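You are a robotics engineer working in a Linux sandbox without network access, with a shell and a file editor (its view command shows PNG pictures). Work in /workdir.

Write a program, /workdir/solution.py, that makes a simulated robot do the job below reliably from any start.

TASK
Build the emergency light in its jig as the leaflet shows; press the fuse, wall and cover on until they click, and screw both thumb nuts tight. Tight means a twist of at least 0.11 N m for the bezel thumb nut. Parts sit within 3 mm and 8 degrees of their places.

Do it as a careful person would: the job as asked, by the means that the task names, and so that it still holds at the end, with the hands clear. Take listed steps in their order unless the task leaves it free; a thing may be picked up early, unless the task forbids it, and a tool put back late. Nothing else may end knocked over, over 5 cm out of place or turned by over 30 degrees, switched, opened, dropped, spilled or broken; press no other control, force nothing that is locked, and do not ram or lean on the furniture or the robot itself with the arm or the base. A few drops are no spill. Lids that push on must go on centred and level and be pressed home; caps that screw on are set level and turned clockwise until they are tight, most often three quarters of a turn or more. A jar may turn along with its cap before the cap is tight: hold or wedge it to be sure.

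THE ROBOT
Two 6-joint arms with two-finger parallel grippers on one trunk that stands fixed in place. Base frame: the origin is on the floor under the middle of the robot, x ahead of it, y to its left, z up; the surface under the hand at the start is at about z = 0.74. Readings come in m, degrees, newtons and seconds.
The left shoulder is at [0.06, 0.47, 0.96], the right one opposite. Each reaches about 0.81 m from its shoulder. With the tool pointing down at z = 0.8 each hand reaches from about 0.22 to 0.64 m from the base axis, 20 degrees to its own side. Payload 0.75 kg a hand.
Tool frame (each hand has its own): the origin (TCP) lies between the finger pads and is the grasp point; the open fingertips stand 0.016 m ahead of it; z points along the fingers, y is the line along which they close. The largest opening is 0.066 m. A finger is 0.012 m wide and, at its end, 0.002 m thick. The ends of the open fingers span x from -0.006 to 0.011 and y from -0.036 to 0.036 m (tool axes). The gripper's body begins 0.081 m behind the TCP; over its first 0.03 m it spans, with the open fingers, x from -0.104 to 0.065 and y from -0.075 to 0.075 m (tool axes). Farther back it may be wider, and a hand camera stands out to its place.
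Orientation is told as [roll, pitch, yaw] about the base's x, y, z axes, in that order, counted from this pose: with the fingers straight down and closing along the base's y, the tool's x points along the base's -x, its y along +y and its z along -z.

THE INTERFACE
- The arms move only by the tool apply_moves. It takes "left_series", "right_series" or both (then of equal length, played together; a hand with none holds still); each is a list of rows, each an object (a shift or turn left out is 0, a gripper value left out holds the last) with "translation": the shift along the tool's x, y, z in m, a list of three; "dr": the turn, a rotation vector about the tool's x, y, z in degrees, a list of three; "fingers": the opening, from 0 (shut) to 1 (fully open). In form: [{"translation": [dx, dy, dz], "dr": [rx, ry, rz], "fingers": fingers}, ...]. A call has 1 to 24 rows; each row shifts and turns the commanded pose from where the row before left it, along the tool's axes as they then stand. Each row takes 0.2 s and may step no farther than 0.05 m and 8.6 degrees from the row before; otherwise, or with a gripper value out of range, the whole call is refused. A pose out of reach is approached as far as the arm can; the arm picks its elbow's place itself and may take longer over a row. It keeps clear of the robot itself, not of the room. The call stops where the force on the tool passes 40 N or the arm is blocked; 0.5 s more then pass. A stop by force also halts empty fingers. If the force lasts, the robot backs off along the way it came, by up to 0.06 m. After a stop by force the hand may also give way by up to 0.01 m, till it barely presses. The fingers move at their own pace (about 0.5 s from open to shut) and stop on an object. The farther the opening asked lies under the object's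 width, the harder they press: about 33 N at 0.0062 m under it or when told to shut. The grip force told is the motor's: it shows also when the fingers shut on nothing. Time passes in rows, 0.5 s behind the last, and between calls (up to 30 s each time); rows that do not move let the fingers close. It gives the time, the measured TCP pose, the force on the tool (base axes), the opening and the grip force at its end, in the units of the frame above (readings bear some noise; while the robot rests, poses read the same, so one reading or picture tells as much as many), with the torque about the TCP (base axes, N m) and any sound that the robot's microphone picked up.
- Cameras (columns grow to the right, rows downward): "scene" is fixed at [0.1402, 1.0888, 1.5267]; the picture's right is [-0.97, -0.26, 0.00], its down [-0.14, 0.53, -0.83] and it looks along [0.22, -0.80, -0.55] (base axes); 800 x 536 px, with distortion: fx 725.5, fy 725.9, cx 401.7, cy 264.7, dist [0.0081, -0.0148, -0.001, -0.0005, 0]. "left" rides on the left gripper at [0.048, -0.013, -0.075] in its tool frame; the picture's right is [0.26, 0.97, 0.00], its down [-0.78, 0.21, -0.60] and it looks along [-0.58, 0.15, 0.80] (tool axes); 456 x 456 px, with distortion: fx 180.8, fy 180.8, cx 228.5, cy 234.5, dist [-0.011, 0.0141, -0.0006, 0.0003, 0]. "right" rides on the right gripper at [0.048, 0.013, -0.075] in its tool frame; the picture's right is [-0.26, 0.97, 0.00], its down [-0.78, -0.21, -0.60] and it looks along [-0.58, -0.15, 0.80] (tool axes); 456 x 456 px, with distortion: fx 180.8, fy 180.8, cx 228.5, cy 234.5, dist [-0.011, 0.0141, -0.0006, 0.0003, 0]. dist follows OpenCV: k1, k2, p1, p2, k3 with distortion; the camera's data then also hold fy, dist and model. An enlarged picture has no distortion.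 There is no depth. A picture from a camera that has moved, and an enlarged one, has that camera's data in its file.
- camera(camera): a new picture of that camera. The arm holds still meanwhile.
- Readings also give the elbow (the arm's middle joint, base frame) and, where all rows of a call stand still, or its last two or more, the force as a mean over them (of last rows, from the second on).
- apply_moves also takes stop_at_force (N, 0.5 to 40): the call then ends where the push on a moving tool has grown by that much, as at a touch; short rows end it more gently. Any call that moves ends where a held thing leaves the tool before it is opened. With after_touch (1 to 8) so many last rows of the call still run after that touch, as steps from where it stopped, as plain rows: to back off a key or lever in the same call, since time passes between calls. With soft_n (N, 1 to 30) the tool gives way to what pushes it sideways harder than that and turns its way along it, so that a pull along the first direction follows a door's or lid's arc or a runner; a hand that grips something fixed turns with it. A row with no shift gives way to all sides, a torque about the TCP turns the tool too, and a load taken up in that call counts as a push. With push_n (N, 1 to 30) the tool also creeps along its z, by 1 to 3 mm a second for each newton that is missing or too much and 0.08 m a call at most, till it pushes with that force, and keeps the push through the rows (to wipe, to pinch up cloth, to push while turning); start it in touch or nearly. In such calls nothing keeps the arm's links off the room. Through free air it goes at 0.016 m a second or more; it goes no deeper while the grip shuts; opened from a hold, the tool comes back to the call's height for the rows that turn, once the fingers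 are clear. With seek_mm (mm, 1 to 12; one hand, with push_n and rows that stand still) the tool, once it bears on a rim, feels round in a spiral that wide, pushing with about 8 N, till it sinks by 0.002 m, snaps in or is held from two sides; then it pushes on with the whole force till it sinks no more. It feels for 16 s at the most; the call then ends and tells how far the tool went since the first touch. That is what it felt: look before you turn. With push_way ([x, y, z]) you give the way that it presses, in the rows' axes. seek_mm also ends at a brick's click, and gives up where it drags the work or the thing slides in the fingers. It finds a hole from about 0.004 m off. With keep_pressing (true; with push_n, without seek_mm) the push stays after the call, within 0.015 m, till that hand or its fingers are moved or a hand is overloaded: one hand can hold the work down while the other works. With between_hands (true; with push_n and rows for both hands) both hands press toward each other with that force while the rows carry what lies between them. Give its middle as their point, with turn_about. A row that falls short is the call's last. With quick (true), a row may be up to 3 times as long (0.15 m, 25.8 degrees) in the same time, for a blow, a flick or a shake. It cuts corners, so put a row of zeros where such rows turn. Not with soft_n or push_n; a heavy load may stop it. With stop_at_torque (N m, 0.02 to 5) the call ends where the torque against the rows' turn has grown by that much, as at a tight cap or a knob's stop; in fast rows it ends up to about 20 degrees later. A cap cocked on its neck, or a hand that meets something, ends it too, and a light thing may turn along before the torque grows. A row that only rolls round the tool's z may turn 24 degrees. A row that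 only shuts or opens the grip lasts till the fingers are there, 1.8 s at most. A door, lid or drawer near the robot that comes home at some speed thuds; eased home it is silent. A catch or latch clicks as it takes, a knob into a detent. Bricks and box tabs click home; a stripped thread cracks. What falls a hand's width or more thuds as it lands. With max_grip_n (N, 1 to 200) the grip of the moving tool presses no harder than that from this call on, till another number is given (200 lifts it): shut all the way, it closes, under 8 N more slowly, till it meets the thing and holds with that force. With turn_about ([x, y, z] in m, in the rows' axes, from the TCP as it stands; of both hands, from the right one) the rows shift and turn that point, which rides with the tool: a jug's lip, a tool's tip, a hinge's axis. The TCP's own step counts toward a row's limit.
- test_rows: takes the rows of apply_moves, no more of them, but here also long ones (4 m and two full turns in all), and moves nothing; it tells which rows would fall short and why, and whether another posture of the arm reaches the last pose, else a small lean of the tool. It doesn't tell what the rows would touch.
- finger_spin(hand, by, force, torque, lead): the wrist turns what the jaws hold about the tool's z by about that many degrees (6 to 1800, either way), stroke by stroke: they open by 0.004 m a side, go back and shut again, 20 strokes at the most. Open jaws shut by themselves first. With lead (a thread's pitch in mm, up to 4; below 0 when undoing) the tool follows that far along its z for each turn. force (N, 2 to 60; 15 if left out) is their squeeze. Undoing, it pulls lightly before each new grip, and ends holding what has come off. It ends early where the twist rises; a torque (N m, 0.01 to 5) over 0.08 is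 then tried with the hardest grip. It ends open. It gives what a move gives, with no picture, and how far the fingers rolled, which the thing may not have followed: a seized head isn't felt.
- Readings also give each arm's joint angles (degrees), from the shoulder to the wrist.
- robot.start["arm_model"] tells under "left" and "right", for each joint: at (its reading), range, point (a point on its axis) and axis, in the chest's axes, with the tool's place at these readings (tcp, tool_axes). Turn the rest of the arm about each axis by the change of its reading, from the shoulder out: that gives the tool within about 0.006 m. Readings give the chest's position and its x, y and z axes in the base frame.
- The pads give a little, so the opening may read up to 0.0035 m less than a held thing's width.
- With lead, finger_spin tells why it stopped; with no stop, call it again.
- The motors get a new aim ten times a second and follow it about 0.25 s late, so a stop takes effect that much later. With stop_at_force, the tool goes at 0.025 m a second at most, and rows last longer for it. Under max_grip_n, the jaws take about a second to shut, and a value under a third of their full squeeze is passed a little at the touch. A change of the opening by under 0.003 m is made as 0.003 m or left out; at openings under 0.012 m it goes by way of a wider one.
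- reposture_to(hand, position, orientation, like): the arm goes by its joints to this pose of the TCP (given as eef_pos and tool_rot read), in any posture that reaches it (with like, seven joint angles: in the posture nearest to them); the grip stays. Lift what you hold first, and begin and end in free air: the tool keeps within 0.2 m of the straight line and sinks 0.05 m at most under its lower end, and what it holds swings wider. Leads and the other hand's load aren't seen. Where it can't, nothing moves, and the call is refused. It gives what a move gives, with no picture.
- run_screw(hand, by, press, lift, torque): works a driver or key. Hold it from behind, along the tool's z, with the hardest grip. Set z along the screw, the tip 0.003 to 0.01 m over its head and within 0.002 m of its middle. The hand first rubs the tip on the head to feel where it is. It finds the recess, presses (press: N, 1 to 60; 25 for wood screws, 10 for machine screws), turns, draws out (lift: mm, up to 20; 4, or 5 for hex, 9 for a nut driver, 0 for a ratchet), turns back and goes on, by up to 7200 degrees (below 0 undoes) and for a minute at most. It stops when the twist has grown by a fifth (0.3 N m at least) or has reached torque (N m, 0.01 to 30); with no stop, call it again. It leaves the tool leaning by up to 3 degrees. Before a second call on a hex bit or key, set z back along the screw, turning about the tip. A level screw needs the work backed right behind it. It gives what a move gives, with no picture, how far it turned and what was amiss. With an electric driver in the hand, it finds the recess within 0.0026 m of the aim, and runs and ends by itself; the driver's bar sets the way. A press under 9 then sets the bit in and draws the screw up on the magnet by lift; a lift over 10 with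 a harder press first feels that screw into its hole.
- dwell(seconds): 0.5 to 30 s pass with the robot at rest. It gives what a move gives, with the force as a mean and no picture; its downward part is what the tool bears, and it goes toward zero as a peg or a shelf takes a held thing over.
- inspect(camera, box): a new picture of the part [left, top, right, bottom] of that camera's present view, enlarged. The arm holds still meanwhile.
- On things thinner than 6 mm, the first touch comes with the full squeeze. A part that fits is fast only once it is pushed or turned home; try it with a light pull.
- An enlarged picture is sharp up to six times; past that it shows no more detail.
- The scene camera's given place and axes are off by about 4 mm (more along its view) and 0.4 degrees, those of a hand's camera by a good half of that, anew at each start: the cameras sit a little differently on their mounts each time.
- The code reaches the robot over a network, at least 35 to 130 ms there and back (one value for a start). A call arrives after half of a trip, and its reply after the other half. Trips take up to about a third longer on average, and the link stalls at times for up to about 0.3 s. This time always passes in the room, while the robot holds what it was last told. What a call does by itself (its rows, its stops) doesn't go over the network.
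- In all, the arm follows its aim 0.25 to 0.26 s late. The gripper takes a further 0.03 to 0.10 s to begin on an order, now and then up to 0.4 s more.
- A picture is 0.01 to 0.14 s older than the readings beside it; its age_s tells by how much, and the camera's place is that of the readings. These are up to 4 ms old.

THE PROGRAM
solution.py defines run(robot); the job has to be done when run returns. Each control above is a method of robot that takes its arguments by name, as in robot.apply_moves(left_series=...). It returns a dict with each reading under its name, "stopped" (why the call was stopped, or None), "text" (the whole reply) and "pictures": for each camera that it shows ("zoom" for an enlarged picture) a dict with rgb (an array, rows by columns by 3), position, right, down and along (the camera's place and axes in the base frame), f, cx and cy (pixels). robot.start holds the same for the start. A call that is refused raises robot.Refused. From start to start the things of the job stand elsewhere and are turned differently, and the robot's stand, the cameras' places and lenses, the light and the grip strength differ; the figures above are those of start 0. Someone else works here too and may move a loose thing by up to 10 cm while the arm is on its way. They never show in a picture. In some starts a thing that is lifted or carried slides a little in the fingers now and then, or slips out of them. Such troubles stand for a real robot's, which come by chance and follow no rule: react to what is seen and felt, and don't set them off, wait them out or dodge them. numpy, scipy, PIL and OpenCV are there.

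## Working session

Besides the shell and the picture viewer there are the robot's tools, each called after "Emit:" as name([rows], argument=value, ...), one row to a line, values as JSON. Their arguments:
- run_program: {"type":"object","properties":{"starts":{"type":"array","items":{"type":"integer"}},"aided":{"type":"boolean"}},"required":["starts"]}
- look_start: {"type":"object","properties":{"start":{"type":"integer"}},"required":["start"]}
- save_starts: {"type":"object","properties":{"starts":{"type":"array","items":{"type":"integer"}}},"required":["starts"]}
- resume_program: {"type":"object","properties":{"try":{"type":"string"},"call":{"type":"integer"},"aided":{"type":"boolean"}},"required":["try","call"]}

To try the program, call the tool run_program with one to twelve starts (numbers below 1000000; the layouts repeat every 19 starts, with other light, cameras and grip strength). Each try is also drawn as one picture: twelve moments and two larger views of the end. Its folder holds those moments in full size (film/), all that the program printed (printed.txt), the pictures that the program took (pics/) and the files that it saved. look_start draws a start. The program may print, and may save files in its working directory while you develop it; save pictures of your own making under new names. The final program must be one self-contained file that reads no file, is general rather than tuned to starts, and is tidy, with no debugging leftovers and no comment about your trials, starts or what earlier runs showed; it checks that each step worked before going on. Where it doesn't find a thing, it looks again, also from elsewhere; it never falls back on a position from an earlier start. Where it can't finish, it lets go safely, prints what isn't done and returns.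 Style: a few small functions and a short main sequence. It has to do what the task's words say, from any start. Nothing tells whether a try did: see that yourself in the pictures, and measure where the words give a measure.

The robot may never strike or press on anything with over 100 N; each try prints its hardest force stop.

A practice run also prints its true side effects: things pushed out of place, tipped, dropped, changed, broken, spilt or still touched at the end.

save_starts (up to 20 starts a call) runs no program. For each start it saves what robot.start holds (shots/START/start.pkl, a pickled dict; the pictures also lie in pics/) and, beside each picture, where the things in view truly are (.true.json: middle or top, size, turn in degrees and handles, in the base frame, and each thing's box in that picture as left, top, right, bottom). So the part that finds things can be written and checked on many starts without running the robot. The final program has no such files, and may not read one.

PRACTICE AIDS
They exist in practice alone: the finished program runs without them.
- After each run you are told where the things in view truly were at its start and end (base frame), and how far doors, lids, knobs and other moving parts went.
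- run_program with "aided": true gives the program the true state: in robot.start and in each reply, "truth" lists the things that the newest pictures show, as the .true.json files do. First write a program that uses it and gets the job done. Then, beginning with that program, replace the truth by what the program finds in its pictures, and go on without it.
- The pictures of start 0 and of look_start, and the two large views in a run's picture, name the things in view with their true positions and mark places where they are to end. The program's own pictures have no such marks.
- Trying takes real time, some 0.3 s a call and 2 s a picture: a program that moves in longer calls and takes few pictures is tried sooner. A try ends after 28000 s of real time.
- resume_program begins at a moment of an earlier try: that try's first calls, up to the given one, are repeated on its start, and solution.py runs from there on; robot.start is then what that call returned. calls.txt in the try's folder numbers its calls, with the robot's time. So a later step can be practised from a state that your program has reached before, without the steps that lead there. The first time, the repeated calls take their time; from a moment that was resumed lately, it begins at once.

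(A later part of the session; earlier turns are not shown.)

```bash
cd /workdir && wc -l src/*.py dev/harness.py && cat src/a_geom.py src/b_vision.py
```

```text
  127 src/a_geom.py
  246 src/b_vision.py
  173 src/c_parts.py
  130 src/d_chain.py
  215 src/e_arm.py
  279 src/f_bench.py
  121 src/g_plan.py
  228 src/h_work.py
   82 src/i_main.py
  141 dev/harness.py
 1742 total
from collections import namedtuple
from contextlib import suppress
from functools import lru_cache

import cv2
import numpy as np
from scipy.spatial.transform import Rotation


# ---------------------------------------------------------------- poses (4 x 4, mm and degrees)

def pose(x=0., y=0., z=0., yaw=0., rot=None):
    T = np.eye(4)
    T[:3, :3] = Rotation.from_euler('z', yaw, degrees=True).as_matrix() if rot is None else rot
    T[:3, 3] = x, y, z
    return T


def twist(v):
    """The pose of a shift v[:3] and a rotation vector v[3:]."""
    return pose(*v[:3], rot=Rotation.from_rotvec(v[3:], degrees=True).as_matrix())


def untwist(T):
    return np.r_[T[:3, 3], Rotation.from_matrix(T[:3, :3]).as_rotvec(degrees=True)]


def moved(T, points):
    return np.asarray(points, float) @ T[:3, :3].T + T[:3, 3]


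def raised(T, height):
    return pose(z=height) @ T


def gap_between(A, B):
    """The shift of B from A and its turn, both in the base's axes."""
    return np.r_[B[:3, 3] - A[:3, 3], untwist(B @ inv(A))[3:]]


def carried(cov, X):
    """The covariance of a twist of the frame X, told for the frame that X is given in."""
    R = X[:3, :3]
    A = np.block([[R, np.radians(np.cross(X[:3, 3], R.T).T)], [0 * R, R]])
    return A @ cov @ A.T


def yaw_of(T):
    return np.degrees(np.arctan2(T[1, 0], T[0, 0]))


def wrap(angle):
    return (angle + 180) % 360 - 180


def unit(v):
    return v / (np.linalg.norm(v, axis=-1, keepdims=True) + 1e-12)


inv, norm = np.linalg.inv, np.linalg.norm


# ---------------------------------------------------------------- shapes

def rect(w, d, r=0., r_right=None):
    """A counter-clockwise outline with rounded corners."""
    if not r and not r_right:
        return np.array([[w, d], [-w, d], [-w, -d], [w, -d]]) / 2
    r_right = r if r_right is None else r_right
    points = []
    for k, (sx, sy, q) in enumerate([(1, 1, r_right), (-1, 1, r), (-1, -1, r), (1, -1, r_right)]):
        a = np.radians(90 * k + np.linspace(0, 90, 10 if q else 1))
        points.append(np.c_[sx * (w / 2 - q) + q * np.cos(a), sy * (d / 2 - q) + q * np.sin(a)])
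    return np.vstack(points)


def disc(d, n=36):
    a = np.arange(n) * 2 * np.pi / n
    return np.c_[np.cos(a), np.sin(a)] * d / 2


class Shape:
    """Triangles that hide things, and edges with the normals of the faces on both sides."""

    def __init__(self, tris, edges, normals):
        self.tris, self.edges, self.normals = tris, edges, normals

    def __add__(self, other):
        return Shape(*(np.concatenate(p) for p in zip(vars(self).values(), vars(other).values())))

    def at(self, T):
        return Shape(moved(T, self.tris), moved(T, self.edges), self.normals @ T[:3, :3].T)

    def hiding_only(self):
        return Shape(self.tris, self.edges[:0], self.normals[:0])

    def corners(self):
        return np.unique(np.r_[self.tris.reshape(-1, 3), self.edges[:, 0]].round(1), axis=0)


NOTHING = Shape(np.zeros((0, 3, 3)), np.zeros((0, 2, 3)), np.zeros((0, 2, 3)))


def loft(rings, x=0., y=0.):
    """The surface through (outline, height) rings; an outline of None closes it."""
    full = next(o for o, _ in rings if o is not None)
    V = np.array([np.c_[(0 * full + full.mean(0) if o is None else o) + (x, y), z + np.zeros(len(full))]
                  for o, z in rings])
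    W = np.roll(V, -1, 1)
    N = unit(np.cross(W[1:] - V[:-1], V[1:] - W[:-1]))
    padded = np.pad(N, ((1, 1), (0, 0), (0, 0)))
    tris = np.r_[np.stack([V[:-1], W[:-1], W[1:]], 2), np.stack([V[:-1], W[1:], V[1:]], 2)]
    edges = np.r_[np.stack([V, W], 2), np.stack([W[:-1], W[1:]], 2)]
    normals = np.r_[np.stack([padded[:-1], padded[1:]], 2), np.stack([N, np.roll(N, -1, 1)], 2)]
    return Shape(tris.reshape(-1, 3, 3), edges.reshape(-1, 2, 3), normals.reshape(-1, 2, 3))


def block(outline, z0, z1, x=0., y=0.):
    return loft([(None, z0), (outline, z0), (outline, z1), (None, z1)], x, y)


def tube(outer, inner, z0, z1, x=0., y=0.):
    return loft([(outer, z0), (outer, z1), (inner, z1), (inner, z0)], x, y)


def lathe(profile, x=0., y=0.):
    return loft([(disc(d) if d else None, z) for d, z in profile], x, y)


# ---------------------------------------------------------------- fitting shapes to pictures

class View:
    """An enlarged picture, the pose of its camera, and the fingers that stand in its way (camera axes)."""

    def __init__(self, picture, camera, fingers=NOTHING):
        self.rgb, self.camera, self.fingers = picture['rgb'], camera, fingers
        self.f, self.centre = picture['f'], np.array([picture['cx'], picture['cy']])
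        self.size = np.array(self.rgb.shape[1::-1])
        self.tone = cv2.GaussianBlur(np.log(self.rgb.astype(np.float32) + 25), (0, 0), max(0.8, self.f / 800))
        self.noise = np.median(norm(self.tone[::3, 2::3] - self.tone[::3, :-2:3], axis=2))

    def pixels(self, P):
        return P[..., :2] / np.maximum(P[..., 2:], 1) * self.f + self.centre


def grain(tone, mask=None):
    """For each pixel, a vector of up to unit length at twice the angle of the edge there."""
    gx, gy = cv2.Sobel(tone, -1, 1, 0), cv2.Sobel(tone, -1, 0, 1)
    power = (gx * gx + gy * gy).sum(2)
    power += 8 * np.median(power if mask is None else power[mask]) + 1e-6
    return np.dstack([(gx * gx - gy * gy).sum(2) / power, (2 * gx * gy).sum(2) / power])


def doubled(normal):
    return np.stack([normal[..., 0] ** 2 - normal[..., 1] ** 2, 2 * normal[..., 0] * normal[..., 1]], -1).astype(np.float32)


def hidden(P, tris):
    """Which points (camera axes) lie behind the triangles."""
    a, b, c = tris.transpose(1, 0, 2)
    volume = np.einsum('ij,ij->i', a, np.cross(b, c))
    front = volume < -1e-6
    dual = np.stack([np.cross(b, c), np.cross(c, a), np.cross(a, b)])[:, front] / volume[front, None]
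    u, v, w = dual.astype(np.float32) @ P.T.astype(np.float32)
    return ((u >= 0) & (v >= 0) & (w >= 0) & (u + v + w > 1 + 0.5 / norm(P, axis=1))).any(0)


def edge_points(view, shape, T, others=NOTHING, most=700):
    """Points on the edges that the camera sees of the shape at T (camera axes), with their directions."""
    seen = shape.at(T)
    facing = np.einsum('ijk,ik->ij', seen.normals, seen.edges.mean(1)) < 0
    sharp = np.einsum('ij,ij->i', seen.normals[:, 0], seen.normals[:, 1]) < 0.9
    keep = (facing[:, 0] != facing[:, 1]) | (sharp & facing.any(1))
    keep = np.flatnonzero(keep & (seen.edges[..., 2].min(1) > 5))
    length = norm(np.diff(view.pixels(seen.edges[keep]), axis=1)[:, 0], axis=1)
    ends = np.cumsum(length)
    marks = np.arange(2, length.sum(), max(4, length.sum() / 6000))
    k = np.searchsorted(ends, marks)
    edges = shape.edges[keep[k]]
    way = edges[:, 1] - edges[:, 0]
    P = edges[:, 1] - way * ((ends[k] - marks) / length[k])[:, None]
    uv = view.pixels(moved(T, P))
    k = np.flatnonzero(((uv > 4) & (uv < view.size - 5)).all(1))
    k = k[::1 + len(k) // (3 * most)]
    k = k[~hidden(moved(T, P[k]), np.r_[seen.tris, others.tris, view.fingers.tris])]
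    return P[k], unit(way[k])


def project_edges(view, T, P, way):
    uv = view.pixels(moved(T, P))
    along = unit(view.pixels(moved(T, P + 0.1 * way)) - uv)
    return uv, np.c_[-along[:, 1], along[:, 0]]


def edge_candidates(view, uv, normal, reach):
    """Offsets along each normal at which the picture has an edge, and how clear that edge is (0 to 1)."""
    steps = np.arange(-reach - 2, reach + 3.)
    across = uv[:, None] + normal[:, None] * steps[:, None]
    along = np.c_[normal[:, 1], -normal[:, 0]][:, None]
    profile = sum(cv2.remap(view.tone, (across + s * along).astype(np.float32), None, cv2.INTER_LINEAR,
                            borderMode=cv2.BORDER_REPLICATE) for s in (-3, -1.5, 0, 1.5, 3)) / 5
    slope = norm(profile[:, 2:] - profile[:, :-2], axis=2)
    before, here, after = slope[:, :-2], slope[:, 1:-1], slope[:, 2:]
    peak = (here > before) & (here >= after)
    offset = steps[2:-2] + peak * 0.5 * (before - after) / np.minimum(before - 2 * here + after, -1e-9)
    floor = np.maximum(max(3 * np.percentile(slope, 25), NF * view.noise), 0.15 * slope.max(1, keepdims=True))
    return offset, peak * here ** 3 / (here ** 3 + floor ** 3 + 1e-12)


def edge_jacobian(view, T, P, normal):
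    """How far each edge point moves along its normal with a twist of the shape about its origin."""
    Q = moved(T, P)
    g = np.c_[normal, -(normal * Q[:, :2]).sum(1) / Q[:, 2]] * view.f / Q[:, 2:] @ T[:3, :3]
    return np.c_[g, np.radians(np.cross(P, g))]


def spread(shift, turn):
    """The covariance of a twist, from the deviations along and about the three axes."""
    return np.diag(np.r_[np.broadcast_to(shift, 3), np.broadcast_to(turn, 3)] ** 2.)


def likely_twists(view, T, P, way, cov, blur, count):
    """The twists, drawn from cov, that bring the most edge points onto edges of the picture."""
    field = cv2.GaussianBlur(grain(view.tone), (0, 0), blur)
    P, way = P[::1 + len(P) // 120], way[::1 + len(P) // 120]
    wanted, rng = doubled(project_edges(view, T, P, way)[1]), np.random.default_rng(0)
    root = np.linalg.cholesky(cov)

    def score(x):
        Q = P @ Rotation.from_rotvec(x[:, 3:], degrees=True).as_matrix().transpose(0, 2, 1) + x[:, None, :3]
        found = cv2.remap(field, view.pixels(moved(T, Q)).astype(np.float32), None, cv2.INTER_LINEAR)
        return (found * wanted).sum(2).mean(1)

    draws = np.r_[np.zeros((1, 6)), rng.normal(0, 1.1, (2500, 6))]
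    marks, best = score(draws @ root.T) * np.exp(-(draws ** 2).sum(1) / 100), []
    for _ in range(count):
        top = draws[marks.argmax()]
        marks[norm((draws - top) @ root.T @ edge_jacobian(view, T, P, project_edges(view, T, P, way)[1]).T, axis=1)
              < 2 * blur * np.sqrt(len(P))] = -1
        for step in (0.4, 0.2):
            near = np.r_[[top], top + rng.normal(0, step, (200, 6))]
            top = near[score(near @ root.T).argmax()]
        best.append(root @ top)
    return best


def settle_edges(view, T, P, way, cov, x, widths):
    """Draws the edge points onto the picture's edges. Gives the twist, its weight and the share of edges met."""
    prior = inv(cov)
    for width in widths:
        here = T @ twist(x)
        uv, normal = project_edges(view, here, P, way)
        offset, clear = edge_candidates(view, uv, normal, int(3 * width + 2))
        J, step = edge_jacobian(view, here, P, normal), np.zeros(6)
        for _ in range(5):
            miss = offset - (J @ step)[:, None]
            met = clear * np.exp(-(miss / width) ** 2 / 2)
            w = met / (met.sum(1, keepdims=True) + 0.2) / (width ** 2 * max(5, len(P) / 60))
            weight = (J.T * w.sum(1)) @ J
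            step += np.linalg.solve(weight + prior, J.T @ (w * miss).sum(1) - prior @ (x + step))
        x = untwist(twist(x) @ twist(step))
    return x, weight, met.max(1).mean()


Fit = namedtuple('Fit', 'pose weight match points')


def fit(view, shape, T, cov, others=NOTHING, tries=3, tolerance=0.3):
    """The pose of a shape that is thought to be at T, give or take cov."""
    to_camera = inv(view.camera)
    seen, others = to_camera @ T, others.at(to_camera)
    P, way = edge_points(view, shape, seen, others)
    if len(P) < 25:
        return Fit(T, np.zeros((6, 6)), 0., 0)
    J = edge_jacobian(view, seen, P, project_edges(view, seen, P, way)[1])
    doubt = np.sqrt(((J @ cov) * J).sum(1).mean())
    finest = max(0.9, tolerance * view.f / moved(seen, P)[:, 2].mean())
    blur = max(doubt / 7, finest)
    guesses = likely_twists(view, seen, P, way, cov, blur, tries) if doubt > 2 * finest else [np.zeros(6)]
    trials = [settle_edges(view, seen, P, way, cov, x, np.geomspace(1.5 * blur, finest, 4)) for x in guesses]
    x = max(trials, key=lambda t: t[2] - t[0] @ np.linalg.solve(cov, t[0]) / 300)[0]
    P, way = edge_points(view, shape, seen @ twist(x), others)
    if len(P) < 25:
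        return Fit(T, np.zeros((6, 6)), 0., 0)
    x, weight, match = settle_edges(view, seen, P, way, cov, x, [1.5 * finest, finest, finest])
    return Fit(T @ twist(x), weight, match, len(P))


# ---------------------------------------------------------------- searching the bench

TABLE = 740.
BENCH = np.array([[220., -600.], [820., 500.]])


class Survey:
    """The edges in some views, laid out as seen from above."""

    def __init__(self, views, area=BENCH):
        self.views, self.area, self.sheets = views, area, [self.flatten(view) for view in views]

    @staticmethod
    def flatten(view, cell=0.6):
        eye = view.camera[:3, 3]
        rays = np.c_[(rect(*view.size) + view.size / 2 - view.centre) / view.f, np.ones(4)] @ view.camera[:3, :3].T
        corners = eye[:2] + rays[:, :2] * (eye[2] - TABLE) / np.maximum(-rays[:, 2:], 0.7)
        low = corners.min(0)
        size = tuple(((corners.max(0) - low) / cell).astype(int))
        K = np.array([[view.f, 0, view.centre[0]], [0, view.f, view.centre[1]], [0, 0, 1]])
        warp = K @ (inv(view.camera) @ pose(*low, TABLE))[:3, [0, 1, 3]] * [cell, cell, 1]
        free = np.zeros(view.rgb.shape[:2], np.uint8)
        free[3:-3, 3:-3] = 1
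        for tri in view.fingers.tris[view.fingers.tris[..., 2].min(1) > 2]:
            cv2.fillConvexPoly(free, view.pixels(tri).astype(np.int32), 0)
        tone, free = (cv2.warpPerspective(a, warp, size, flags=cv2.WARP_INVERSE_MAP | cv2.INTER_LINEAR)
                      for a in (view.tone, cv2.erode(free, np.ones((7, 7)))))
        return np.dstack([grain(tone, free > 0), np.ones_like(free)]) * free[..., None], low, cell, eye

    def erase(self, corners):
        """Takes the edges of a thing out, so that no other is seen in them."""
        for sheet, low, fine, eye in self.sheets:
            P = corners[corners[:, 2] < eye[2] - 60]
            shadow = eye[:2] + (P[:, :2] - eye[:2]) * (eye[2] - TABLE) / (eye[2] - P[:, 2:])
            hull = cv2.convexHull(((shadow - low) / fine).astype(np.int32))
            cv2.fillConvexPoly(sheet, hull, (0, 0, 0))
            cv2.polylines(sheet, [hull], True, (0, 0, 0), int(7 / fine))

    def layer(self, z, cell):
        """The mean edge directions at height z, and how many views show each place; rows run along y."""
        total = 0
        for sheet, low, fine, eye in self.sheets:
            gain = (eye[2] - TABLE) / (eye[2] - z)
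            warp = np.c_[np.eye(2) * gain, eye[:2] + (self.area[0] - eye[:2]) * gain - low] / fine
            total = total + cv2.warpAffine(sheet, warp, tuple(np.ptp(self.area, axis=0).astype(int)),
                                           flags=cv2.WARP_INVERSE_MAP | cv2.INTER_LINEAR)
        mean = cv2.GaussianBlur(total[..., :2] / np.maximum(total[..., 2:], 1), (0, 0), 0.6 * cell)
        return np.ascontiguousarray(mean[::cell, ::cell]), total[::cell, ::cell, 2]

    def room(self):
        """For each square millimetre, how far the nearest edge or unseen place is."""
        edges, shown = self.layer(TABLE + 4, 1)
        bare = (norm(cv2.GaussianBlur(edges, (0, 0), 1.5), axis=2) < 0.2) & (shown > 0.5)
        return cv2.distanceTransform(np.pad(bare[1:-1, 1:-1], 1).astype(np.uint8), cv2.DIST_L2, 3)

    def search(self, shape, yaws, count, fine=False):
        """The poses at which the shape's level edges are met best on all its sides; yaws is the range to try."""
        above = View({'rgb': np.zeros((456, 456, 3)), 'f': 380, 'cx': 228, 'cy': 228}, pose(0, 0, 400, rot=DOWN))
        P, way = edge_points(above, shape, inv(above.camera))
        level = np.flatnonzero((abs(way[:, 2]) < 0.1) & (P[:, 2] < 100))
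        radius = norm(P[level, :2], axis=1).max()
        cell = 3 if radius > 60 and not fine else 2 if radius > 30 else 1
        level = level[np.linspace(0, len(level) - 1, 200 if fine else 70).astype(int)]
        heights = 2 + 2 * np.round(P[level, 2] / 2)
        pad = int(radius / cell) + 2
        layers = {z: np.pad(self.layer(TABLE + z, cell)[0], ((pad, pad), (pad, pad), (0, 0))) for z in set(heights)}
        rows, columns = np.array(layers[heights[0]].shape[:2]) - 2 * pad
        P, way, lengthwise = P[level], way[level], abs(way[level, 0]) > abs(way[level, 1])
        _, sides, counts = np.unique(2 * lengthwise + (np.where(lengthwise, P[:, 1], P[:, 0]) > 0), False, True, True)
        best, turn = np.full((rows, columns), -1, np.float32), np.zeros((rows, columns))
        for yaw in np.arange(*yaws, np.clip(np.degrees(1.5 * cell / radius), 1.5, 15)):
            spots = np.round(moved(pose(yaw=yaw), P)[:, :2] / cell).astype(int) + pad
            met = np.zeros((len(counts), rows, columns, 2), np.float32)
            for (i, j), z, side, wanted in zip(spots, heights, sides, -doubled(moved(pose(yaw=yaw), way))):
                met[side] += cv2.multiply(layers[z][j:j + rows, i:i + columns], (*(wanted / counts[side]).tolist(), 0, 0))
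            met = met[..., 0] + met[..., 1]
            score = 0.7 * met.min(0) + 0.3 * met.mean(0)
            turn[score > best] = yaw
            best = np.maximum(best, score)
        found = []
        for _ in range(count):
            j, i = np.unravel_index(best.argmax(), best.shape)
            found.append((best[j, i], pose(*(self.area[0] + (i * cell, j * cell)), TABLE + 2, turn[j, i])))
            cv2.circle(best, (int(i), int(j)), max(pad // 2, 12 // cell), -1, -1)
        return found
```

```bash
cd /workdir && cat src/c_parts.py src/d_chain.py
```

```text
# ---------------------------------------------------------------- the parts (origin in the middle of the foot)

FACING_FRONT = twist([0, 0, 0, 90, 0, 0])


def body(grown=0.):
    return rect(138 + 2 * grown, 77 + 2 * grown, 30 + grown, 19.8 + grown)


def pocket(w, d, z0, z1, x=0., y=0., wall=2., lead=1.):
    """A socket with a lead-in; round where d is None."""
    ring = (lambda g: disc(w + 2 * g)) if d is None else (lambda g: rect(w + 2 * g, d + 2 * g))
    return loft([(ring(wall), z0), (ring(wall), z1), (ring(lead), z1), (ring(0), z1 - lead), (ring(0), z0)], x, y)


def nest(w, d, h):
    return tube(disc(w + 2.4), disc(w), 0, h) if d is None else tube(rect(w + 2.4, d + 2.4), rect(w, d), 0, h)


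def both_ends(make, x):
    return make(-x) + make(x)


def jig_shape():
    rim = loft([(body(5.8), 12), (body(5.8), 17.3), (body(1.8), 17.3), (body(0.4), 15.9), (body(0.4), 12)])
    return block(rect(174, 110.6, 7.5), 1.7, 12) + rim + block(rect(70, 8.7), 12, 12.1, 0, -50.7)


def chassis_shape():
    lip = loft([(body(-3.9), 6), (body(-3.9), 9.3), (body(-5.1), 10.5), (body(-5.4), 10.5), (body(-5.4), 6)])
    tower = tube(rect(40.4, 36, 17.99, 0), rect(34, 29.6, 14.79, 0), 6, 30, -28.15)
    return (block(body(), 0, 6) + lip + tower
            + pocket(14.7, 8.7, 6, 16.1, -22.9, 25.5) + pocket(14.7, 8.7, 6, 16.1, -22.9, -25.5)
            + pocket(28.6, 28.6, 6, 15.1, 11.05, 14.05) + pocket(34.7, 6.6, 6, 14, 12.05, -18.95)
            + pocket(16.65, None, 6, 15.1, 48.1, 14.05) + pocket(13.6, 11.6, 6, 15, 50.1, -14.95))


def wall_shape():
    def path(g):
        o, w, d = body(g), 69 + g, 38.5 + g
        notch = np.array([-14.01, -14, 14, 14.01])
        return np.vstack([o[:30], np.c_[28 + notch, [-d] * 4], o[30:], np.c_[[w] * 4, notch]])
    top = np.full(48, 55.5)
    top[[31, 32, 45, 46]] = 21.7
    return loft([(path(0), 0), (path(0), top), (path(-3.4), top), (path(-3.4), 0)])


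def cover_shape():
    post = [(11.5, 6), (11.5, 66.6), (4.8, 66.6), (4.8, 81), (0, 81)]
    faint = block(body(-3.9), 0, 4.4) + tube(rect(90, 50.2), rect(84.7, 44.7), 6, 19.6) + block(rect(85, 45), 6, 15.8)
    return block(body(), 4.4, 6) + faint.hiding_only() + both_ends(lambda x: lathe(post, x), 56)


def contact_shape():
    hook = block(rect(8, 2), 14, 26, 0, -14).hiding_only()
    return block(rect(13.7, 7.8), 0, 38) + block(rect(8, 9), 25.6, 26, 0, -8.5) + hook


def relay_shape():
    pins = [(-8, 0, 0.8, 6.3), (0, 0, 0.8, 6.3), (8.5, 0, 6.3, 0.8), (0, 8.4, 6.3, 0.8), (0, -8.4, 6.3, 0.8)]
    return sum((block(rect(w, d), 25, 37, x, y).hiding_only() for x, y, w, d in pins), block(rect(27.9, 27.2), 0, 24.8))


def board_shape():
    can = [(5.6, 0.3), (5.6, 6.2), (0, 6.2)]
    return (block(rect(34, 5.9), 0, 8) + block(rect(34, 1.6), 8, 26, 0, 0.5) + block(rect(10.5, 5.5), 12.2, 22.3, -8.4, -3)
            + (lathe(can, 4, 20.9) + lathe(can, 11.5, 20.9)).at(FACING_FRONT))


def panel_shape(z, face, back):
    insert = lathe([(face, 3.7), (face, 5.9), (0, 5.9)], 0, z) + lathe([(0, -12.1), (back, -12.1), (back, -3.7)], 0, z)
    return (block(rect(27.4, 3.1), 0, 34) + block(rect(33.9, 1.6), 0, 29, 0, 2.9) + block(rect(33.9, 1.6), 0, 29, 0, -2.9)
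            + insert.at(FACING_FRONT))


def sink_shape():
    return block(rect(84, 44), 0, 16) + both_ends(lambda x: pocket(24.7, None, 16, 20, x, wall=1.05), 20.5)


def lens_shape():
    """Clear: it hides nothing, and its bosses show through."""
    solid = block(rect(84, 43.7), 5, 13.4) + both_ends(lambda x: lathe([(32, 0), (0, 0)], x), 20.5)
    return Shape(solid.tris[:0], solid.edges, solid.normals)


def bezel_shape():
    def ear(x):
        return block(rect(19, 19.8), 8.2, 11.8, np.sign(x) * 55.5) + lathe([(6.2, 11.81), (0, 11.81)], x)
    return loft([(rect(91.8, 51.8), 0), (rect(91.8, 51.8), 12), (rect(76, 36), 12), (rect(76, 36), 8)]) + both_ends(ear, 56)


def leaflet_shape():
    return loft([(None, 0)] + [(rect(420, 1), z) for z in range(0, 298, 9)]).at(pose(z=8) @ twist([0, 0, 0, -32, 0, 0]))


# A hold: where the fingertips are, the turn of the closing line from the part's y, the width between the fingers,
# and how much worse it is than the best.
Hold = namedtuple('Hold', 'x y z turn width cost', defaults=[0])
Kind = namedtuple('Kind', 'shape period holds')
ROUND = 15
KINDS = {
    'jig': Kind(jig_shape(), 360, []),
    'leaflet': Kind(leaflet_shape(), 360, []),
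    'chassis': Kind(chassis_shape(), 360, [Hold(-17, 0, 18.5, 0, 36), Hold(-28.15, 0, 17.5, 90, 40.4)]),
    'contact': Kind(contact_shape(), 360, [Hold(0, 0, 27, 90, 13.7), Hold(0, 0, 28.5, 0, 7.8)]),
    'board': Kind(board_shape(), 360, [Hold(-7, -2.2, 14, 0, 7.1)]),
    'relay': Kind(relay_shape(), 360, [Hold(0, 0, 12, 0, 27.2), Hold(0, 0, 12, 90, 27.9)]),
    'fuse': Kind(block(rect(12.8, 10.7), 0, 22.3) + block(rect(12.8, 10.7), 22.3, 23.8), 180,
                 [Hold(0, 0, 13, 0, 10.7), Hold(0, 0, 13, 90, 12.8)]),
    'capacitor': Kind(lathe([(0, 0), (16, 0), (16, 25.2), (14.4, 26), (12.1, 26), (12.1, 26.05), (0, 26.05)]), ROUND,
                      [Hold(0, 0, 13, 0, 16)]),
    'wall': Kind(wall_shape(), 360, [Hold(0, -36.8, 38, 0, 3.4), Hold(0, 36.8, 38, 0, 3.4), Hold(-67.3, 0, 38, 90, 3.4, 8)]),
    'switch': Kind(panel_shape(17.4, 22.7, 18.1), 360, [Hold(0, 0, 29.5, 0, 3.1)]),
    'socket': Kind(panel_shape(15.2, 14.1, 9.3), 360, [Hold(0, 0, 24.5, 0, 7.4)]),
    'cover': Kind(cover_shape(), 360, [Hold(x, 0, 8, 0, 50.2, abs(x) / 18) for x in (0, -18, 18)]
                  + [Hold(x, 0, 35, turn, 11.5, 14) for x in (-56, 56) for turn in (45, 90, 135)]),
    'sink': Kind(sink_shape(), 180, [Hold(x, 0, 6, 0, 44, abs(x) / 12) for x in (0, -12, 12)]),
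    'led': Kind(lathe([(0, 0), (24, 0), (24, 14), (23, 14.5), (15.7, 14.5), (15.7, 16), (0, 16)]), ROUND,
                [Hold(0, 0, 6, 0, 24)]),
    'cup': Kind(lathe([(35.2, 0), (37.1, 13.7), (39.1, 24), (35.5, 24), (30.6, 14), (29.7, 0)]), ROUND,
                [Hold(0, 0, 10, 0, 38)]),
    'lens': Kind(lens_shape(), 180, [Hold(x, 0, 5, 0, 43.7, abs(x) / 24) for x in (0, -12, 12, -24, 24)]),
    'bezel': Kind(bezel_shape(), 180, [Hold(x, 0, 2.5, 0, 51.8, abs(x) / 24) for x in (0, -12, 12, -24, 24)]
                  + [Hold(x, 0, 3, 90, 27, 14) for x in (-51.5, 51.5)]),
    'nut': Kind(lathe([(0, 0), (8.9, 0), (8.9, 8.1), (17.8, 8.1), (17.8, 18.9), (15.6, 20), (5.6, 20), (5.6, 8)]), ROUND,
                [Hold(0, 0, 8, 0, 17.8)]),
}

# The tray of small parts: the place of each, and the nest that keeps it upright.
KIT = {
    'black contact': (-84.4, -66, nest(16.4, 10.4, 8)), 'relay': (-27, -66, NOTHING),
    'capacitor': (30.3, -66, nest(18.4, None, 5)), 'fuse': (82.4, -66, nest(15.4, 13.4, 5)),
    'red contact': (-84.4, 0.3, nest(16.4, 10.4, 8)), 'board': (-26.6, -0.3, nest(36.4, 7.2, 7)),
    'right nut': (34.3, 0, NOTHING), 'left nut': (84.4, 0, NOTHING),
    'switch': (-63.5, 72, nest(36.4, 9.6, 5)), 'socket': (8, 72, nest(36.4, 9.6, 5)),
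}
KINDS['nests'] = Kind(sum((shape.at(pose(x, y)) for x, y, shape in KIT.values()), NOTHING), 360, [])

# The leaflet's steps: what each part goes on, its seat there, the depth that it slides in, and the height from
# which it has to come straight down.
Step = namedtuple('Step', 'base seat entry drop')
STEPS = {
    'chassis': Step('jig', pose(0, 0, 12), 5.3, 5),
    'black contact': Step('chassis', pose(-22.9, -25.5, 6, 180), 10.1, 24),
    'red contact': Step('chassis', pose(-22.9, 25.5, 6), 10.1, 24),
    'board': Step('chassis', pose(12.05, -18.95, 6), 8, 24),
    'relay': Step('chassis', pose(11.05, 14.05, 6), 9.1, 24),
    'fuse': Step('chassis', pose(50.1, -14.95, 6), 9, 10),
    'capacitor': Step('chassis', pose(48.1, 14.05, 6), 9.1, 10),
    'wall': Step('chassis', pose(0, 0, 6), 4.5, 38),
    'socket': Step('wall', pose(67.3, 0, 21.7, 90), 33.8, 34),
    'switch': Step('wall', pose(28, -36.8, 21.7), 33.8, 34),
    'cover': Step('wall', pose(0, 0, 51.5), 4, 5),
    'sink': Step('cover', pose(0, 0, 15.8), 3.8, 10),
    'left led': Step('sink', pose(-20.5, 0, 16), 4, 10),
    'right led': Step('sink', pose(20.5, 0, 16), 4, 16),
    'left cup': Step('sink', pose(-20.5, 0, 16), 14.5, 16),
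    'right cup': Step('sink', pose(20.5, 0, 16), 14.5, 24),
    'lens': Step('cover', pose(0, 0, 52.3), 5, 28),
    'bezel': Step('cover', pose(0, 0, 58.4), 16.4, 17),
    'left nut': Step('cover', pose(-56, 0, 74.9), 8.1, 9),
    'right nut': Step('cover', pose(56, 0, 74.9), 8.1, 9),
}
THREAD, TIGHT = 4.7, 0.12

# Where the fingertips press on the parts that click; inside the wall they spread to bear on both its long sides.
PRESSES = {
    'fuse': [Hold(0, 0, 23.8, turn, 0) for turn in (0, 45, 90, 135)],
    'wall': [Hold(0, 0, 46, 0, 42)],
    'cover': [Hold(0, 0, 15.8, turn, 0) for turn in (0, 45, 90, 135)],
}


# ---------------------------------------------------------------- the arms

DOWN = np.diag([-1., 1., -1.])
WRIST, REACH = 199.7, 594.


def tool(x, y, z, yaw=0., lean=0.):
    """A tool pose; a positive lean tips the fingers away from the hand's camera."""
    return pose(x, y, z, rot=Rotation.from_euler('yz', [-lean, yaw], degrees=True).as_matrix() @ DOWN)


class Chain:
    """An arm's kinematics, from its model."""

    def __init__(self, model, chest):
        used = [k for k, axis in enumerate(model['axis']) if any(axis)]
        self.used, self.at = used, np.array(model['at'])[used]
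        self.axes, self.points = unit(np.array(model['axis'])[used]), (np.array(model['point'])[used] + chest) * 1000
        self.limits = np.array(model['range'])[used]
        axes = Rotation.from_matrix(np.transpose(model['tool_axes'])).as_matrix()
        self.tcp = pose(*(np.add(model['tcp'], chest) * 1000), rot=axes)
        self.shoulder = self.points[1]

    def forward(self, q):
        """The tool's pose, and its twist (tool axes) for a degree of each joint."""
        T, axes, points = np.eye(4), [], []
        for R, axis, point in zip(Rotation.from_rotvec(self.axes * (q - self.at)[:, None], degrees=True).as_matrix(),
                                  self.axes, self.points):
            axes.append(T[:3, :3] @ axis)
            points.append(moved(T, point))
            T = T @ pose(*(point - R @ point), rot=R)
        T = T @ self.tcp
        return T, np.c_[np.radians(np.cross(axes, T[:3, 3] - points)) @ T[:3, :3], axes @ T[:3, :3]].T

    def inverse(self, goal, q):
        for _ in range(30):
            T, J = self.forward(q)
            step = np.linalg.solve(J.T @ J + 1e-4 * np.eye(6), J.T @ untwist(inv(T) @ goal))
            q = q + step * min(1, 20 / (abs(step).max() + 1e-9))
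            if abs(step).max() < 1e-3:
                break
        return q

    def bearing(self, point):
        return np.degrees(np.arctan2(point[1] - self.shoulder[1], point[0] - self.shoulder[0]))

    def posture(self, T):
        """The joint angles for a tool pose, with the elbow up and the forearm not rolled over."""
        bearing, side = self.bearing(moved(T, [0, 0, -WRIST])), self.axes[0, 2]
        return self.inverse(T, np.array([side * bearing, 30, 80, 0, 70, side * wrap(bearing - yaw_of(T @ pose(rot=DOWN)))]))

    def stretch(self, T):
        return norm(moved(T, [0, 0, -WRIST]) - self.shoulder)

    def within_reach(self, T):
        """The pose, drawn toward the shoulder as far as it has to be."""
        wrist = moved(T, [0, 0, -WRIST]) - self.shoulder
        beyond = norm(wrist[:2]) - np.sqrt(max(REACH ** 2 - wrist[2] ** 2, 0))
        return pose(*(-max(beyond, 0) * unit(wrist[:2]))) @ T


PINCH = pose(3.3, 0, 16)


def finger_shape(gap):
    """Both fingers (tool axes); only the edges that run to the tips are fitted."""
    def finger(side):
        def ring(x0, x1, inner, outer):
            y0, y1 = sorted([side * (gap / 2 + inner), side * (gap / 2 + outer)])
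            return np.array([[x1, y1], [x0, y1], [x0, y0], [x1, y0]])
        waist = ring(-19.4, 17.7, 4.9, 24)
        end = loft([(waist, -34), (ring(-1.8, 8.4, 0.1, 0.2), np.array([16, 15.2, 15.2, 16]))])
        long = end.edges[..., 2].max(1) > 0
        root = loft([(None, -85), (ring(-20, 24, 7, 32), -85), (ring(-26, 27, 7, 30), -61), (ring(-24, 30, 6, 29), -52),
                     (ring(-22, 28, 5.5, 28), -43), (waist, -34)])
        return Shape(end.tris, end.edges[long], end.normals[long]) + root.hiding_only()
    return finger(1) + finger(-1)


@lru_cache(64)
def hand_points(gap):
    """Points on the outside of the fingers, and on the underside of the gripper's body and camera (tool axes)."""
    fingers = [(x, side * (gap / 2 + y * max(2.5, min(0.48 * up, 28))), 16 - up)
               for up in (0, 2, 4, 7, 10, 14, 18, 23, 28, 34, 41, 50, 60, 72) for side in (-1, 1) for y in (0.2, 0.6, 1)
               for x in np.linspace(-2.3 - 0.35 * up, 8.9 + 0.25 * up, 5)]
    back = [(x, y, -81) for x in np.linspace(-104, 65, 18) for y in np.linspace(-75, 75, 16)]
    back += [(x, y, -70) for x in (33, 48, 63) for y in (-28, -14, 0, 14, 28)]
    return np.array(fingers), np.array(back, float)


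def calibrate(arms):
    """Sets each arm's reading errors and camera mount, and the places of the things, so that all sightings agree."""
    things = list(dict.fromkeys(thing for arm in arms for _, thing, _ in arm.sightings))

    def unpack(x):
        places = x[12 * len(arms):].reshape(-1, 3)
        return (zip(arms, x[:12 * len(arms)].reshape(-1, 12)),
                {thing: pose(a, b, thing.level, yaw) for thing, (a, b, yaw) in zip(things, places)})

    def errors(x):
        (owns, places), out = unpack(x), []
        for arm, own in owns:
            mount = arm.told_mount @ twist(own[6:])
            out += [inv(arm.chain.forward(q + own[:6])[0] @ mount @ seen.pose) @ places[thing]
                    for q, thing, seen in arm.sightings]
            out += [inv(mount @ seen.pose) for seen in arm.finger_fits]
        out = np.array(out)
        return np.c_[out[:, :3, 3], Rotation.from_matrix(out[:, :3, :3]).as_rotvec(degrees=True)]

    x = np.r_[np.ravel([np.r_[arm.offsets, untwist(inv(arm.told_mount) @ arm.mount)] for arm in arms]),
              np.ravel([(*thing.pose[:2, 3], yaw_of(thing.pose)) for thing in things])]
    prior = np.r_[np.tile([2, 1, 1, 4, 2, 4, 2, 2, 4, 0.3, 0.3, 0.3], len(arms)) ** -2., np.zeros(3 * len(things))]
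    weights = np.array([inv(inv(seen.weight + 1e-3 * np.eye(6)) + spread(0.25, 0.1))
                        for arm in arms for seen in [s for _, _, s in arm.sightings] + arm.finger_fits])
    for sweep in range(8):
        e = errors(x)
        if sweep < 2:
            J = np.stack([(errors(x + 1e-3 * d) - e) / 1e-3 for d in np.eye(len(x))], 2)
        misfit = np.einsum('ki,kij,kj->k', e, weights, e) * (sweep > 1)
        w = weights / (1 + misfit / max(15, 2 * np.median(misfit)))[:, None, None]
        x -= np.linalg.solve(np.diag(prior) + np.einsum('kia,kij,kjb->ab', J, w, J),
                             prior * x + np.einsum('kia,kij,kj->a', J, w, e))
    owns, places = unpack(x)
    for arm, own in owns:
        arm.offsets, arm.mount = own[:6], arm.told_mount @ twist(own[6:])
    for thing in things:
        thing.pose = places[thing]
    log('calibrate', [arm.offsets for arm in arms], misfit.round().astype(int))  #DEV
```

```bash
cd /workdir && cat src/e_arm.py
```

```text
class Mishap(Exception):
    """Something did not go as planned."""


def camera_pose(picture):
    axes = Rotation.from_matrix(np.c_[picture['right'], picture['down'], picture['along']]).as_matrix()
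    return pose(*np.multiply(picture['position'], 1000), rot=axes)


def eased(count):
    pace = np.r_[0.5, np.ones(max(count - 3, 0)), 0.5, 0.15]
    return np.cumsum(pace) / pace.sum()


CAMERA_PLACE = {'left': (47.7, -12.7, -74.9), 'right': (47.7, 12.7, -74.9)}
JERK = np.array([0.04, 0.08, 0.3, 0.2, 0.18, 0.2])
STIFFNESS = np.array([100, 300, 300, 90, 115, 9])
SOME_JOINTS = list(np.ndindex(*[2] * 6))[1:]


class Arm:
    """One arm: where its hand truly is, and moves that allow for the friction in its joints."""

    def __init__(self, robot, side):
        self.robot, self.side, self.lens = robot, side, robot.start['pictures'][side]
        self.chain = Chain(robot.start['arm_model'][side], robot.start['chest position'])
        self.offsets, self.sightings, self.finger_fits = np.zeros(6), [], []
        self.held, self.opening, self.clicks = None, 66, 0
        self.note(robot.start)
        read, camera = self.chain.forward(self.q)[0], camera_pose(self.lens)
        self.mount = self.told_mount = pose(*CAMERA_PLACE[side], rot=(inv(read) @ camera)[:3, :3])
        self.told_shift = (camera - read @ self.mount)[:3, 3]
        self.lose_aim()

    def note(self, reply):
        turn = Rotation.from_euler('xyz', reply[self.side + '_tool_rot'], degrees=True).as_matrix() @ DOWN
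        read = pose(*np.multiply(reply[self.side + '_eef_pos'], 1000), rot=turn)
        self.q = self.chain.inverse(read, np.array(reply[self.side + '_joint angles'])[self.chain.used])
        self.gap, self.reply = 1000 * reply[self.side + '_finger_gap'], reply
        self.listen(reply)

    def listen(self, reply):
        self.clicks += any(sound in str(reply.get('heard')) for sound in ('snap', 'click'))

    @property
    def tcp(self):
        return self.chain.forward(self.q + self.offsets)[0]

    @property
    def rest(self):
        """The true joint angles that the arm would come to if it touched nothing."""
        return self.aim - self.sag - self.slack + self.offsets

    def lose_aim(self):
        """After a stop, the commanded pose is known only roughly."""
        self.aim, self.sag, self.slack, self.adrift = self.q.copy(), np.zeros(6), np.zeros(6), True

    def regain_aim(self):
        """Commands the present pose outright; for free air."""
        if self.adrift:
            T = self.chain.forward(self.q)[0]
            turn = Rotation.from_matrix(T[:3, :3] @ DOWN).as_euler('xyz', degrees=True)
            self.aim, self.slack, self.adrift = self.q.copy(), np.zeros(6), False
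            with suppress(self.robot.Refused):
                self.note(self.robot.reposture_to(hand=self.side, position=(T[:3, 3] / 1000).tolist(),
                                                  orientation=turn.tolist(), like=list(self.reply[self.side + '_joint angles'])))

    def play(self):
        """How far each joint's aim runs ahead before the joint follows; the shoulder's grows with its load."""
        reach = norm((moved(self.tcp, [0, 0, -WRIST / 2]) - self.chain.shoulder)[:2])
        return np.array([0.12, reach / 590, 0.21, 0.17, 0.23, 0.18])

    def send(self, rows):
        reply = self.robot.apply_moves(**{self.side + '_series': rows})
        self.note(reply)
        if reply['stopped'] or 'out of reach' in reply['text']:
            self.lose_aim()
            raise Mishap(f"the {self.side} arm stopped: {reply['stopped'] or 'out of reach'}")

    def command(self, aims, opening=None):
        """Sends the motors' aims, one to a row."""
        path = [self.aim]
        for aim in aims:
            step = untwist(inv(self.chain.forward(path[-1])[0]) @ self.chain.forward(aim)[0])
            path += list(np.linspace(path[-1], aim, 2 + int(max(norm(step[:3]) / 48, norm(step[3:]) / 8.3)))[1:])
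        poses, self.aim = [self.chain.forward(q)[0] for q in path], path[-1]
        steps = [untwist(inv(A) @ B) for A, B in zip(poses, poses[1:])]
        rows = [{'translation': (v[:3] / 1000).tolist(), 'dr': v[3:].tolist()} for v in steps]
        if opening is not None:
            rows[0]['fingers'], self.opening = opening / 66, opening
        for first in range(0, len(rows), 24):
            self.send(rows[first:first + 24])

    def follow(self, path, opening=None, touching=False):
        """Runs through the given true joint angles. Unless it is touching something, the arm shows how much it sags."""
        if not touching:
            self.sag = self.aim - self.q - self.slack
        play, last, aims = self.play(), self.rest, []
        for q in path:
            moving = abs(q - last) > 0.02
            self.slack, last = np.where(moving, play * np.sign(q - last), self.slack), np.where(moving, q, last)
            aims.append(last - self.offsets + self.sag + self.slack)
        self.command(aims, opening)

    def trace(self, poses, opening=None, touching=False):
        path = [self.q + self.offsets]
        for T in poses:
            path.append(self.chain.inverse(self.chain.within_reach(T), path[-1]))
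        self.follow(path[1:], opening, touching)

    def line(self, goal, pace=22., opening=None, touching=False):
        """Moves the tool straight, by pace millimetres a row."""
        start = self.chain.forward(self.rest)[0] if touching else self.tcp
        way = gap_between(start, goal)
        rows = 2 + int(np.ceil(max(norm(way[:3]) / pace, norm(way[3:]) / 5)))
        self.trace([pose(*(start[:3, 3] + t * way[:3]), rot=twist(t * way)[:3, :3] @ start[:3, :3]) for t in eased(rows)],
                   opening, touching)

    def wiggle(self, goal, drop, radius, turns=2, touching=False):
        """Comes down to the goal in small circles, so that a part finds its lead-in and does not wedge."""
        t = np.arange(1, 8 * turns + 1) / (8 * turns)
        around = radius * np.minimum(1, 4 - 4 * t) * np.exp(2j * np.pi * turns * t)
        heights = drop * np.maximum(0, 1 - 1.5 * t)
        self.trace([pose(c.real, c.imag, z) @ goal for c, z in zip(around, heights)], touching=touching)

    def push(self, forces, tip, origin=None):
        """Pushes with the point tip (tool axes), a force (base axes) to a row, by the give of each joint from the origin on."""
        q = self.q if origin is None else self.chain.inverse(origin, self.q + self.offsets) - self.offsets
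        torques = np.degrees(np.array(forces) @ self.motions(tip)[1][:3]) / 1000
        slacks = self.play() * np.clip(torques / 0.3, -1, 1)
        self.slack = slacks[-1]
        self.command(q + self.sag + slacks + np.degrees(torques / STIFFNESS))

    def press(self, force, tip):
        self.push([(0, 0, -force)] * 3, tip)

    def rock(self, origin, tip, force=3.5, radial=3.2, across=2.6):
        """Presses down with a sideways force that goes round and grows, so that a part finds its lead-in and slides down it."""
        around = np.r_[0, np.linspace(0.3, 1, 19), 0.5, 0, 0] * np.exp(1j * np.arange(23) * np.pi / 4)
        forces = np.c_[radial * around.real, across * around.imag, np.full(23, -force)]
        self.push(moved(pose(yaw=self.chain.bearing(origin[:3, 3])), forces), tip, origin)

    def press_to_click(self, tip):
        clicks = self.clicks
        with suppress(Mishap):
            for force in (8, 13, 18, 22, 25, 28, 28):
                if self.clicks == clicks:
                    self.press(force, tip)
                    log('    press', force, self.tcp[:3, 3], self.reply[self.side + '_ft_force'], self.gap)  #DEV

    def swing(self, goal, opening=None):
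        """Moves each joint evenly to its angle for the goal."""
        ends = np.array([self.q + self.offsets, self.chain.posture(goal)])
        poses = [self.chain.forward(q)[0] for q in np.linspace(*ends, 11)]
        steps = np.array([gap_between(A, B) for A, B in zip(poses, poses[1:])])
        rows = 10 * max(norm(steps[:, :3], axis=1).max() / 45, norm(steps[:, 3:], axis=1).max() / 7.8)
        legs = 1 + int(rows / 21)
        stops = np.linspace(*ends, legs + 1)
        for a, b in zip(stops, stops[1:]):
            self.follow([a + t * (b - a) for t in eased(3 + int(rows / legs))], opening)

    def motions(self, tip):
        """The pose of the point tip (tool axes), and its shift and turn (base axes) for a degree of each joint."""
        T, J = self.chain.forward(self.q + self.offsets)
        return T @ pose(*tip), np.r_[T[:3, :3] @ (J[:3] + np.radians(np.cross(J[3:].T, tip)).T), T[:3, :3] @ J[3:]]

    def settle(self, goal, tip, within, height=2.5, size=30., tries=2):
        """Brings the point tip (tool axes) to its place. Joints slip by jerks, so as few as will do are moved."""
        for k in range(tries + 1):
            here, J = self.motions(tip)
            W = np.diag([1, 1, within / height] + [np.radians(size)] * 3)
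            miss, J = W @ gap_between(here, goal @ pose(*tip)), W @ J
            log('   settle', miss, gap_between(here, goal @ pose(*tip))[2:])  #DEV
            if k == tries or (norm(miss[:2]) < within and norm(miss[2:]) < 1.3 * within):
                return
            steps = [np.linalg.lstsq(J * used, miss, rcond=None)[0] for used in SOME_JOINTS]
            step = min(steps, key=lambda step: norm(np.r_[J @ step - miss, norm(J, axis=0) * JERK * (abs(step) > 1e-6)]))
            self.follow([self.q + self.offsets + step * t for t in (0.8, 1)])

    def clamp(self, outward=False):
        self.send([{'fingers': float(outward)}])

    def release(self, opening=None):
        """Sets the fingers to the opening, or to the one that they had before they were clamped."""
        self.opening = self.opening if opening is None else opening
        self.send([{'fingers': self.opening / 66}])

    def zoom(self, box):
        reply = self.robot.inspect(camera=self.side, box=[int(v) for v in box])
        picture = reply['pictures']['zoom']
        self.listen(reply)
        self.q = self.chain.inverse(pose(*-self.told_shift) @ camera_pose(picture) @ inv(self.told_mount), self.q)
        return View(picture, self.tcp @ self.mount, finger_shape(self.gap).at(inv(self.mount)))

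    def look(self, points, margin=8.):
        """An enlarged view of the points and the margin around them."""
        P = moved(inv(self.tcp @ self.mount), points)
        depth = np.maximum(P[:, 2:], 30)
        uv = P[:, :2] / depth * self.lens['f'] + (self.lens['cx'], self.lens['cy'])
        low, high = (uv - margin * self.lens['f'] / depth).min(0), (uv + margin * self.lens['f'] / depth).max(0)
        size = np.clip((high - low).max(), 76, 260)
        corner = np.clip((low + high - size) / 2, 0, 455 - size)
        return self.zoom(np.r_[corner, corner + size])

    def viewpoint(self, point, distance, turn=0., lean=0.):
        """A tool pose from which the camera has the point in the clear part of its view."""
        bearing = self.chain.bearing(point)
        for tip in range(0, 70, 2):
            R = pose(yaw=bearing) @ twist([0, 0, 0, 0, -tip, 0]) @ tool(0, 0, 0, turn, lean)
            T = pose(*(point - moved(R, self.told_mount[:3, 3] + (0, 0, distance)))) @ R
            if self.chain.stretch(T) < REACH - 20:
                break
        return T
```

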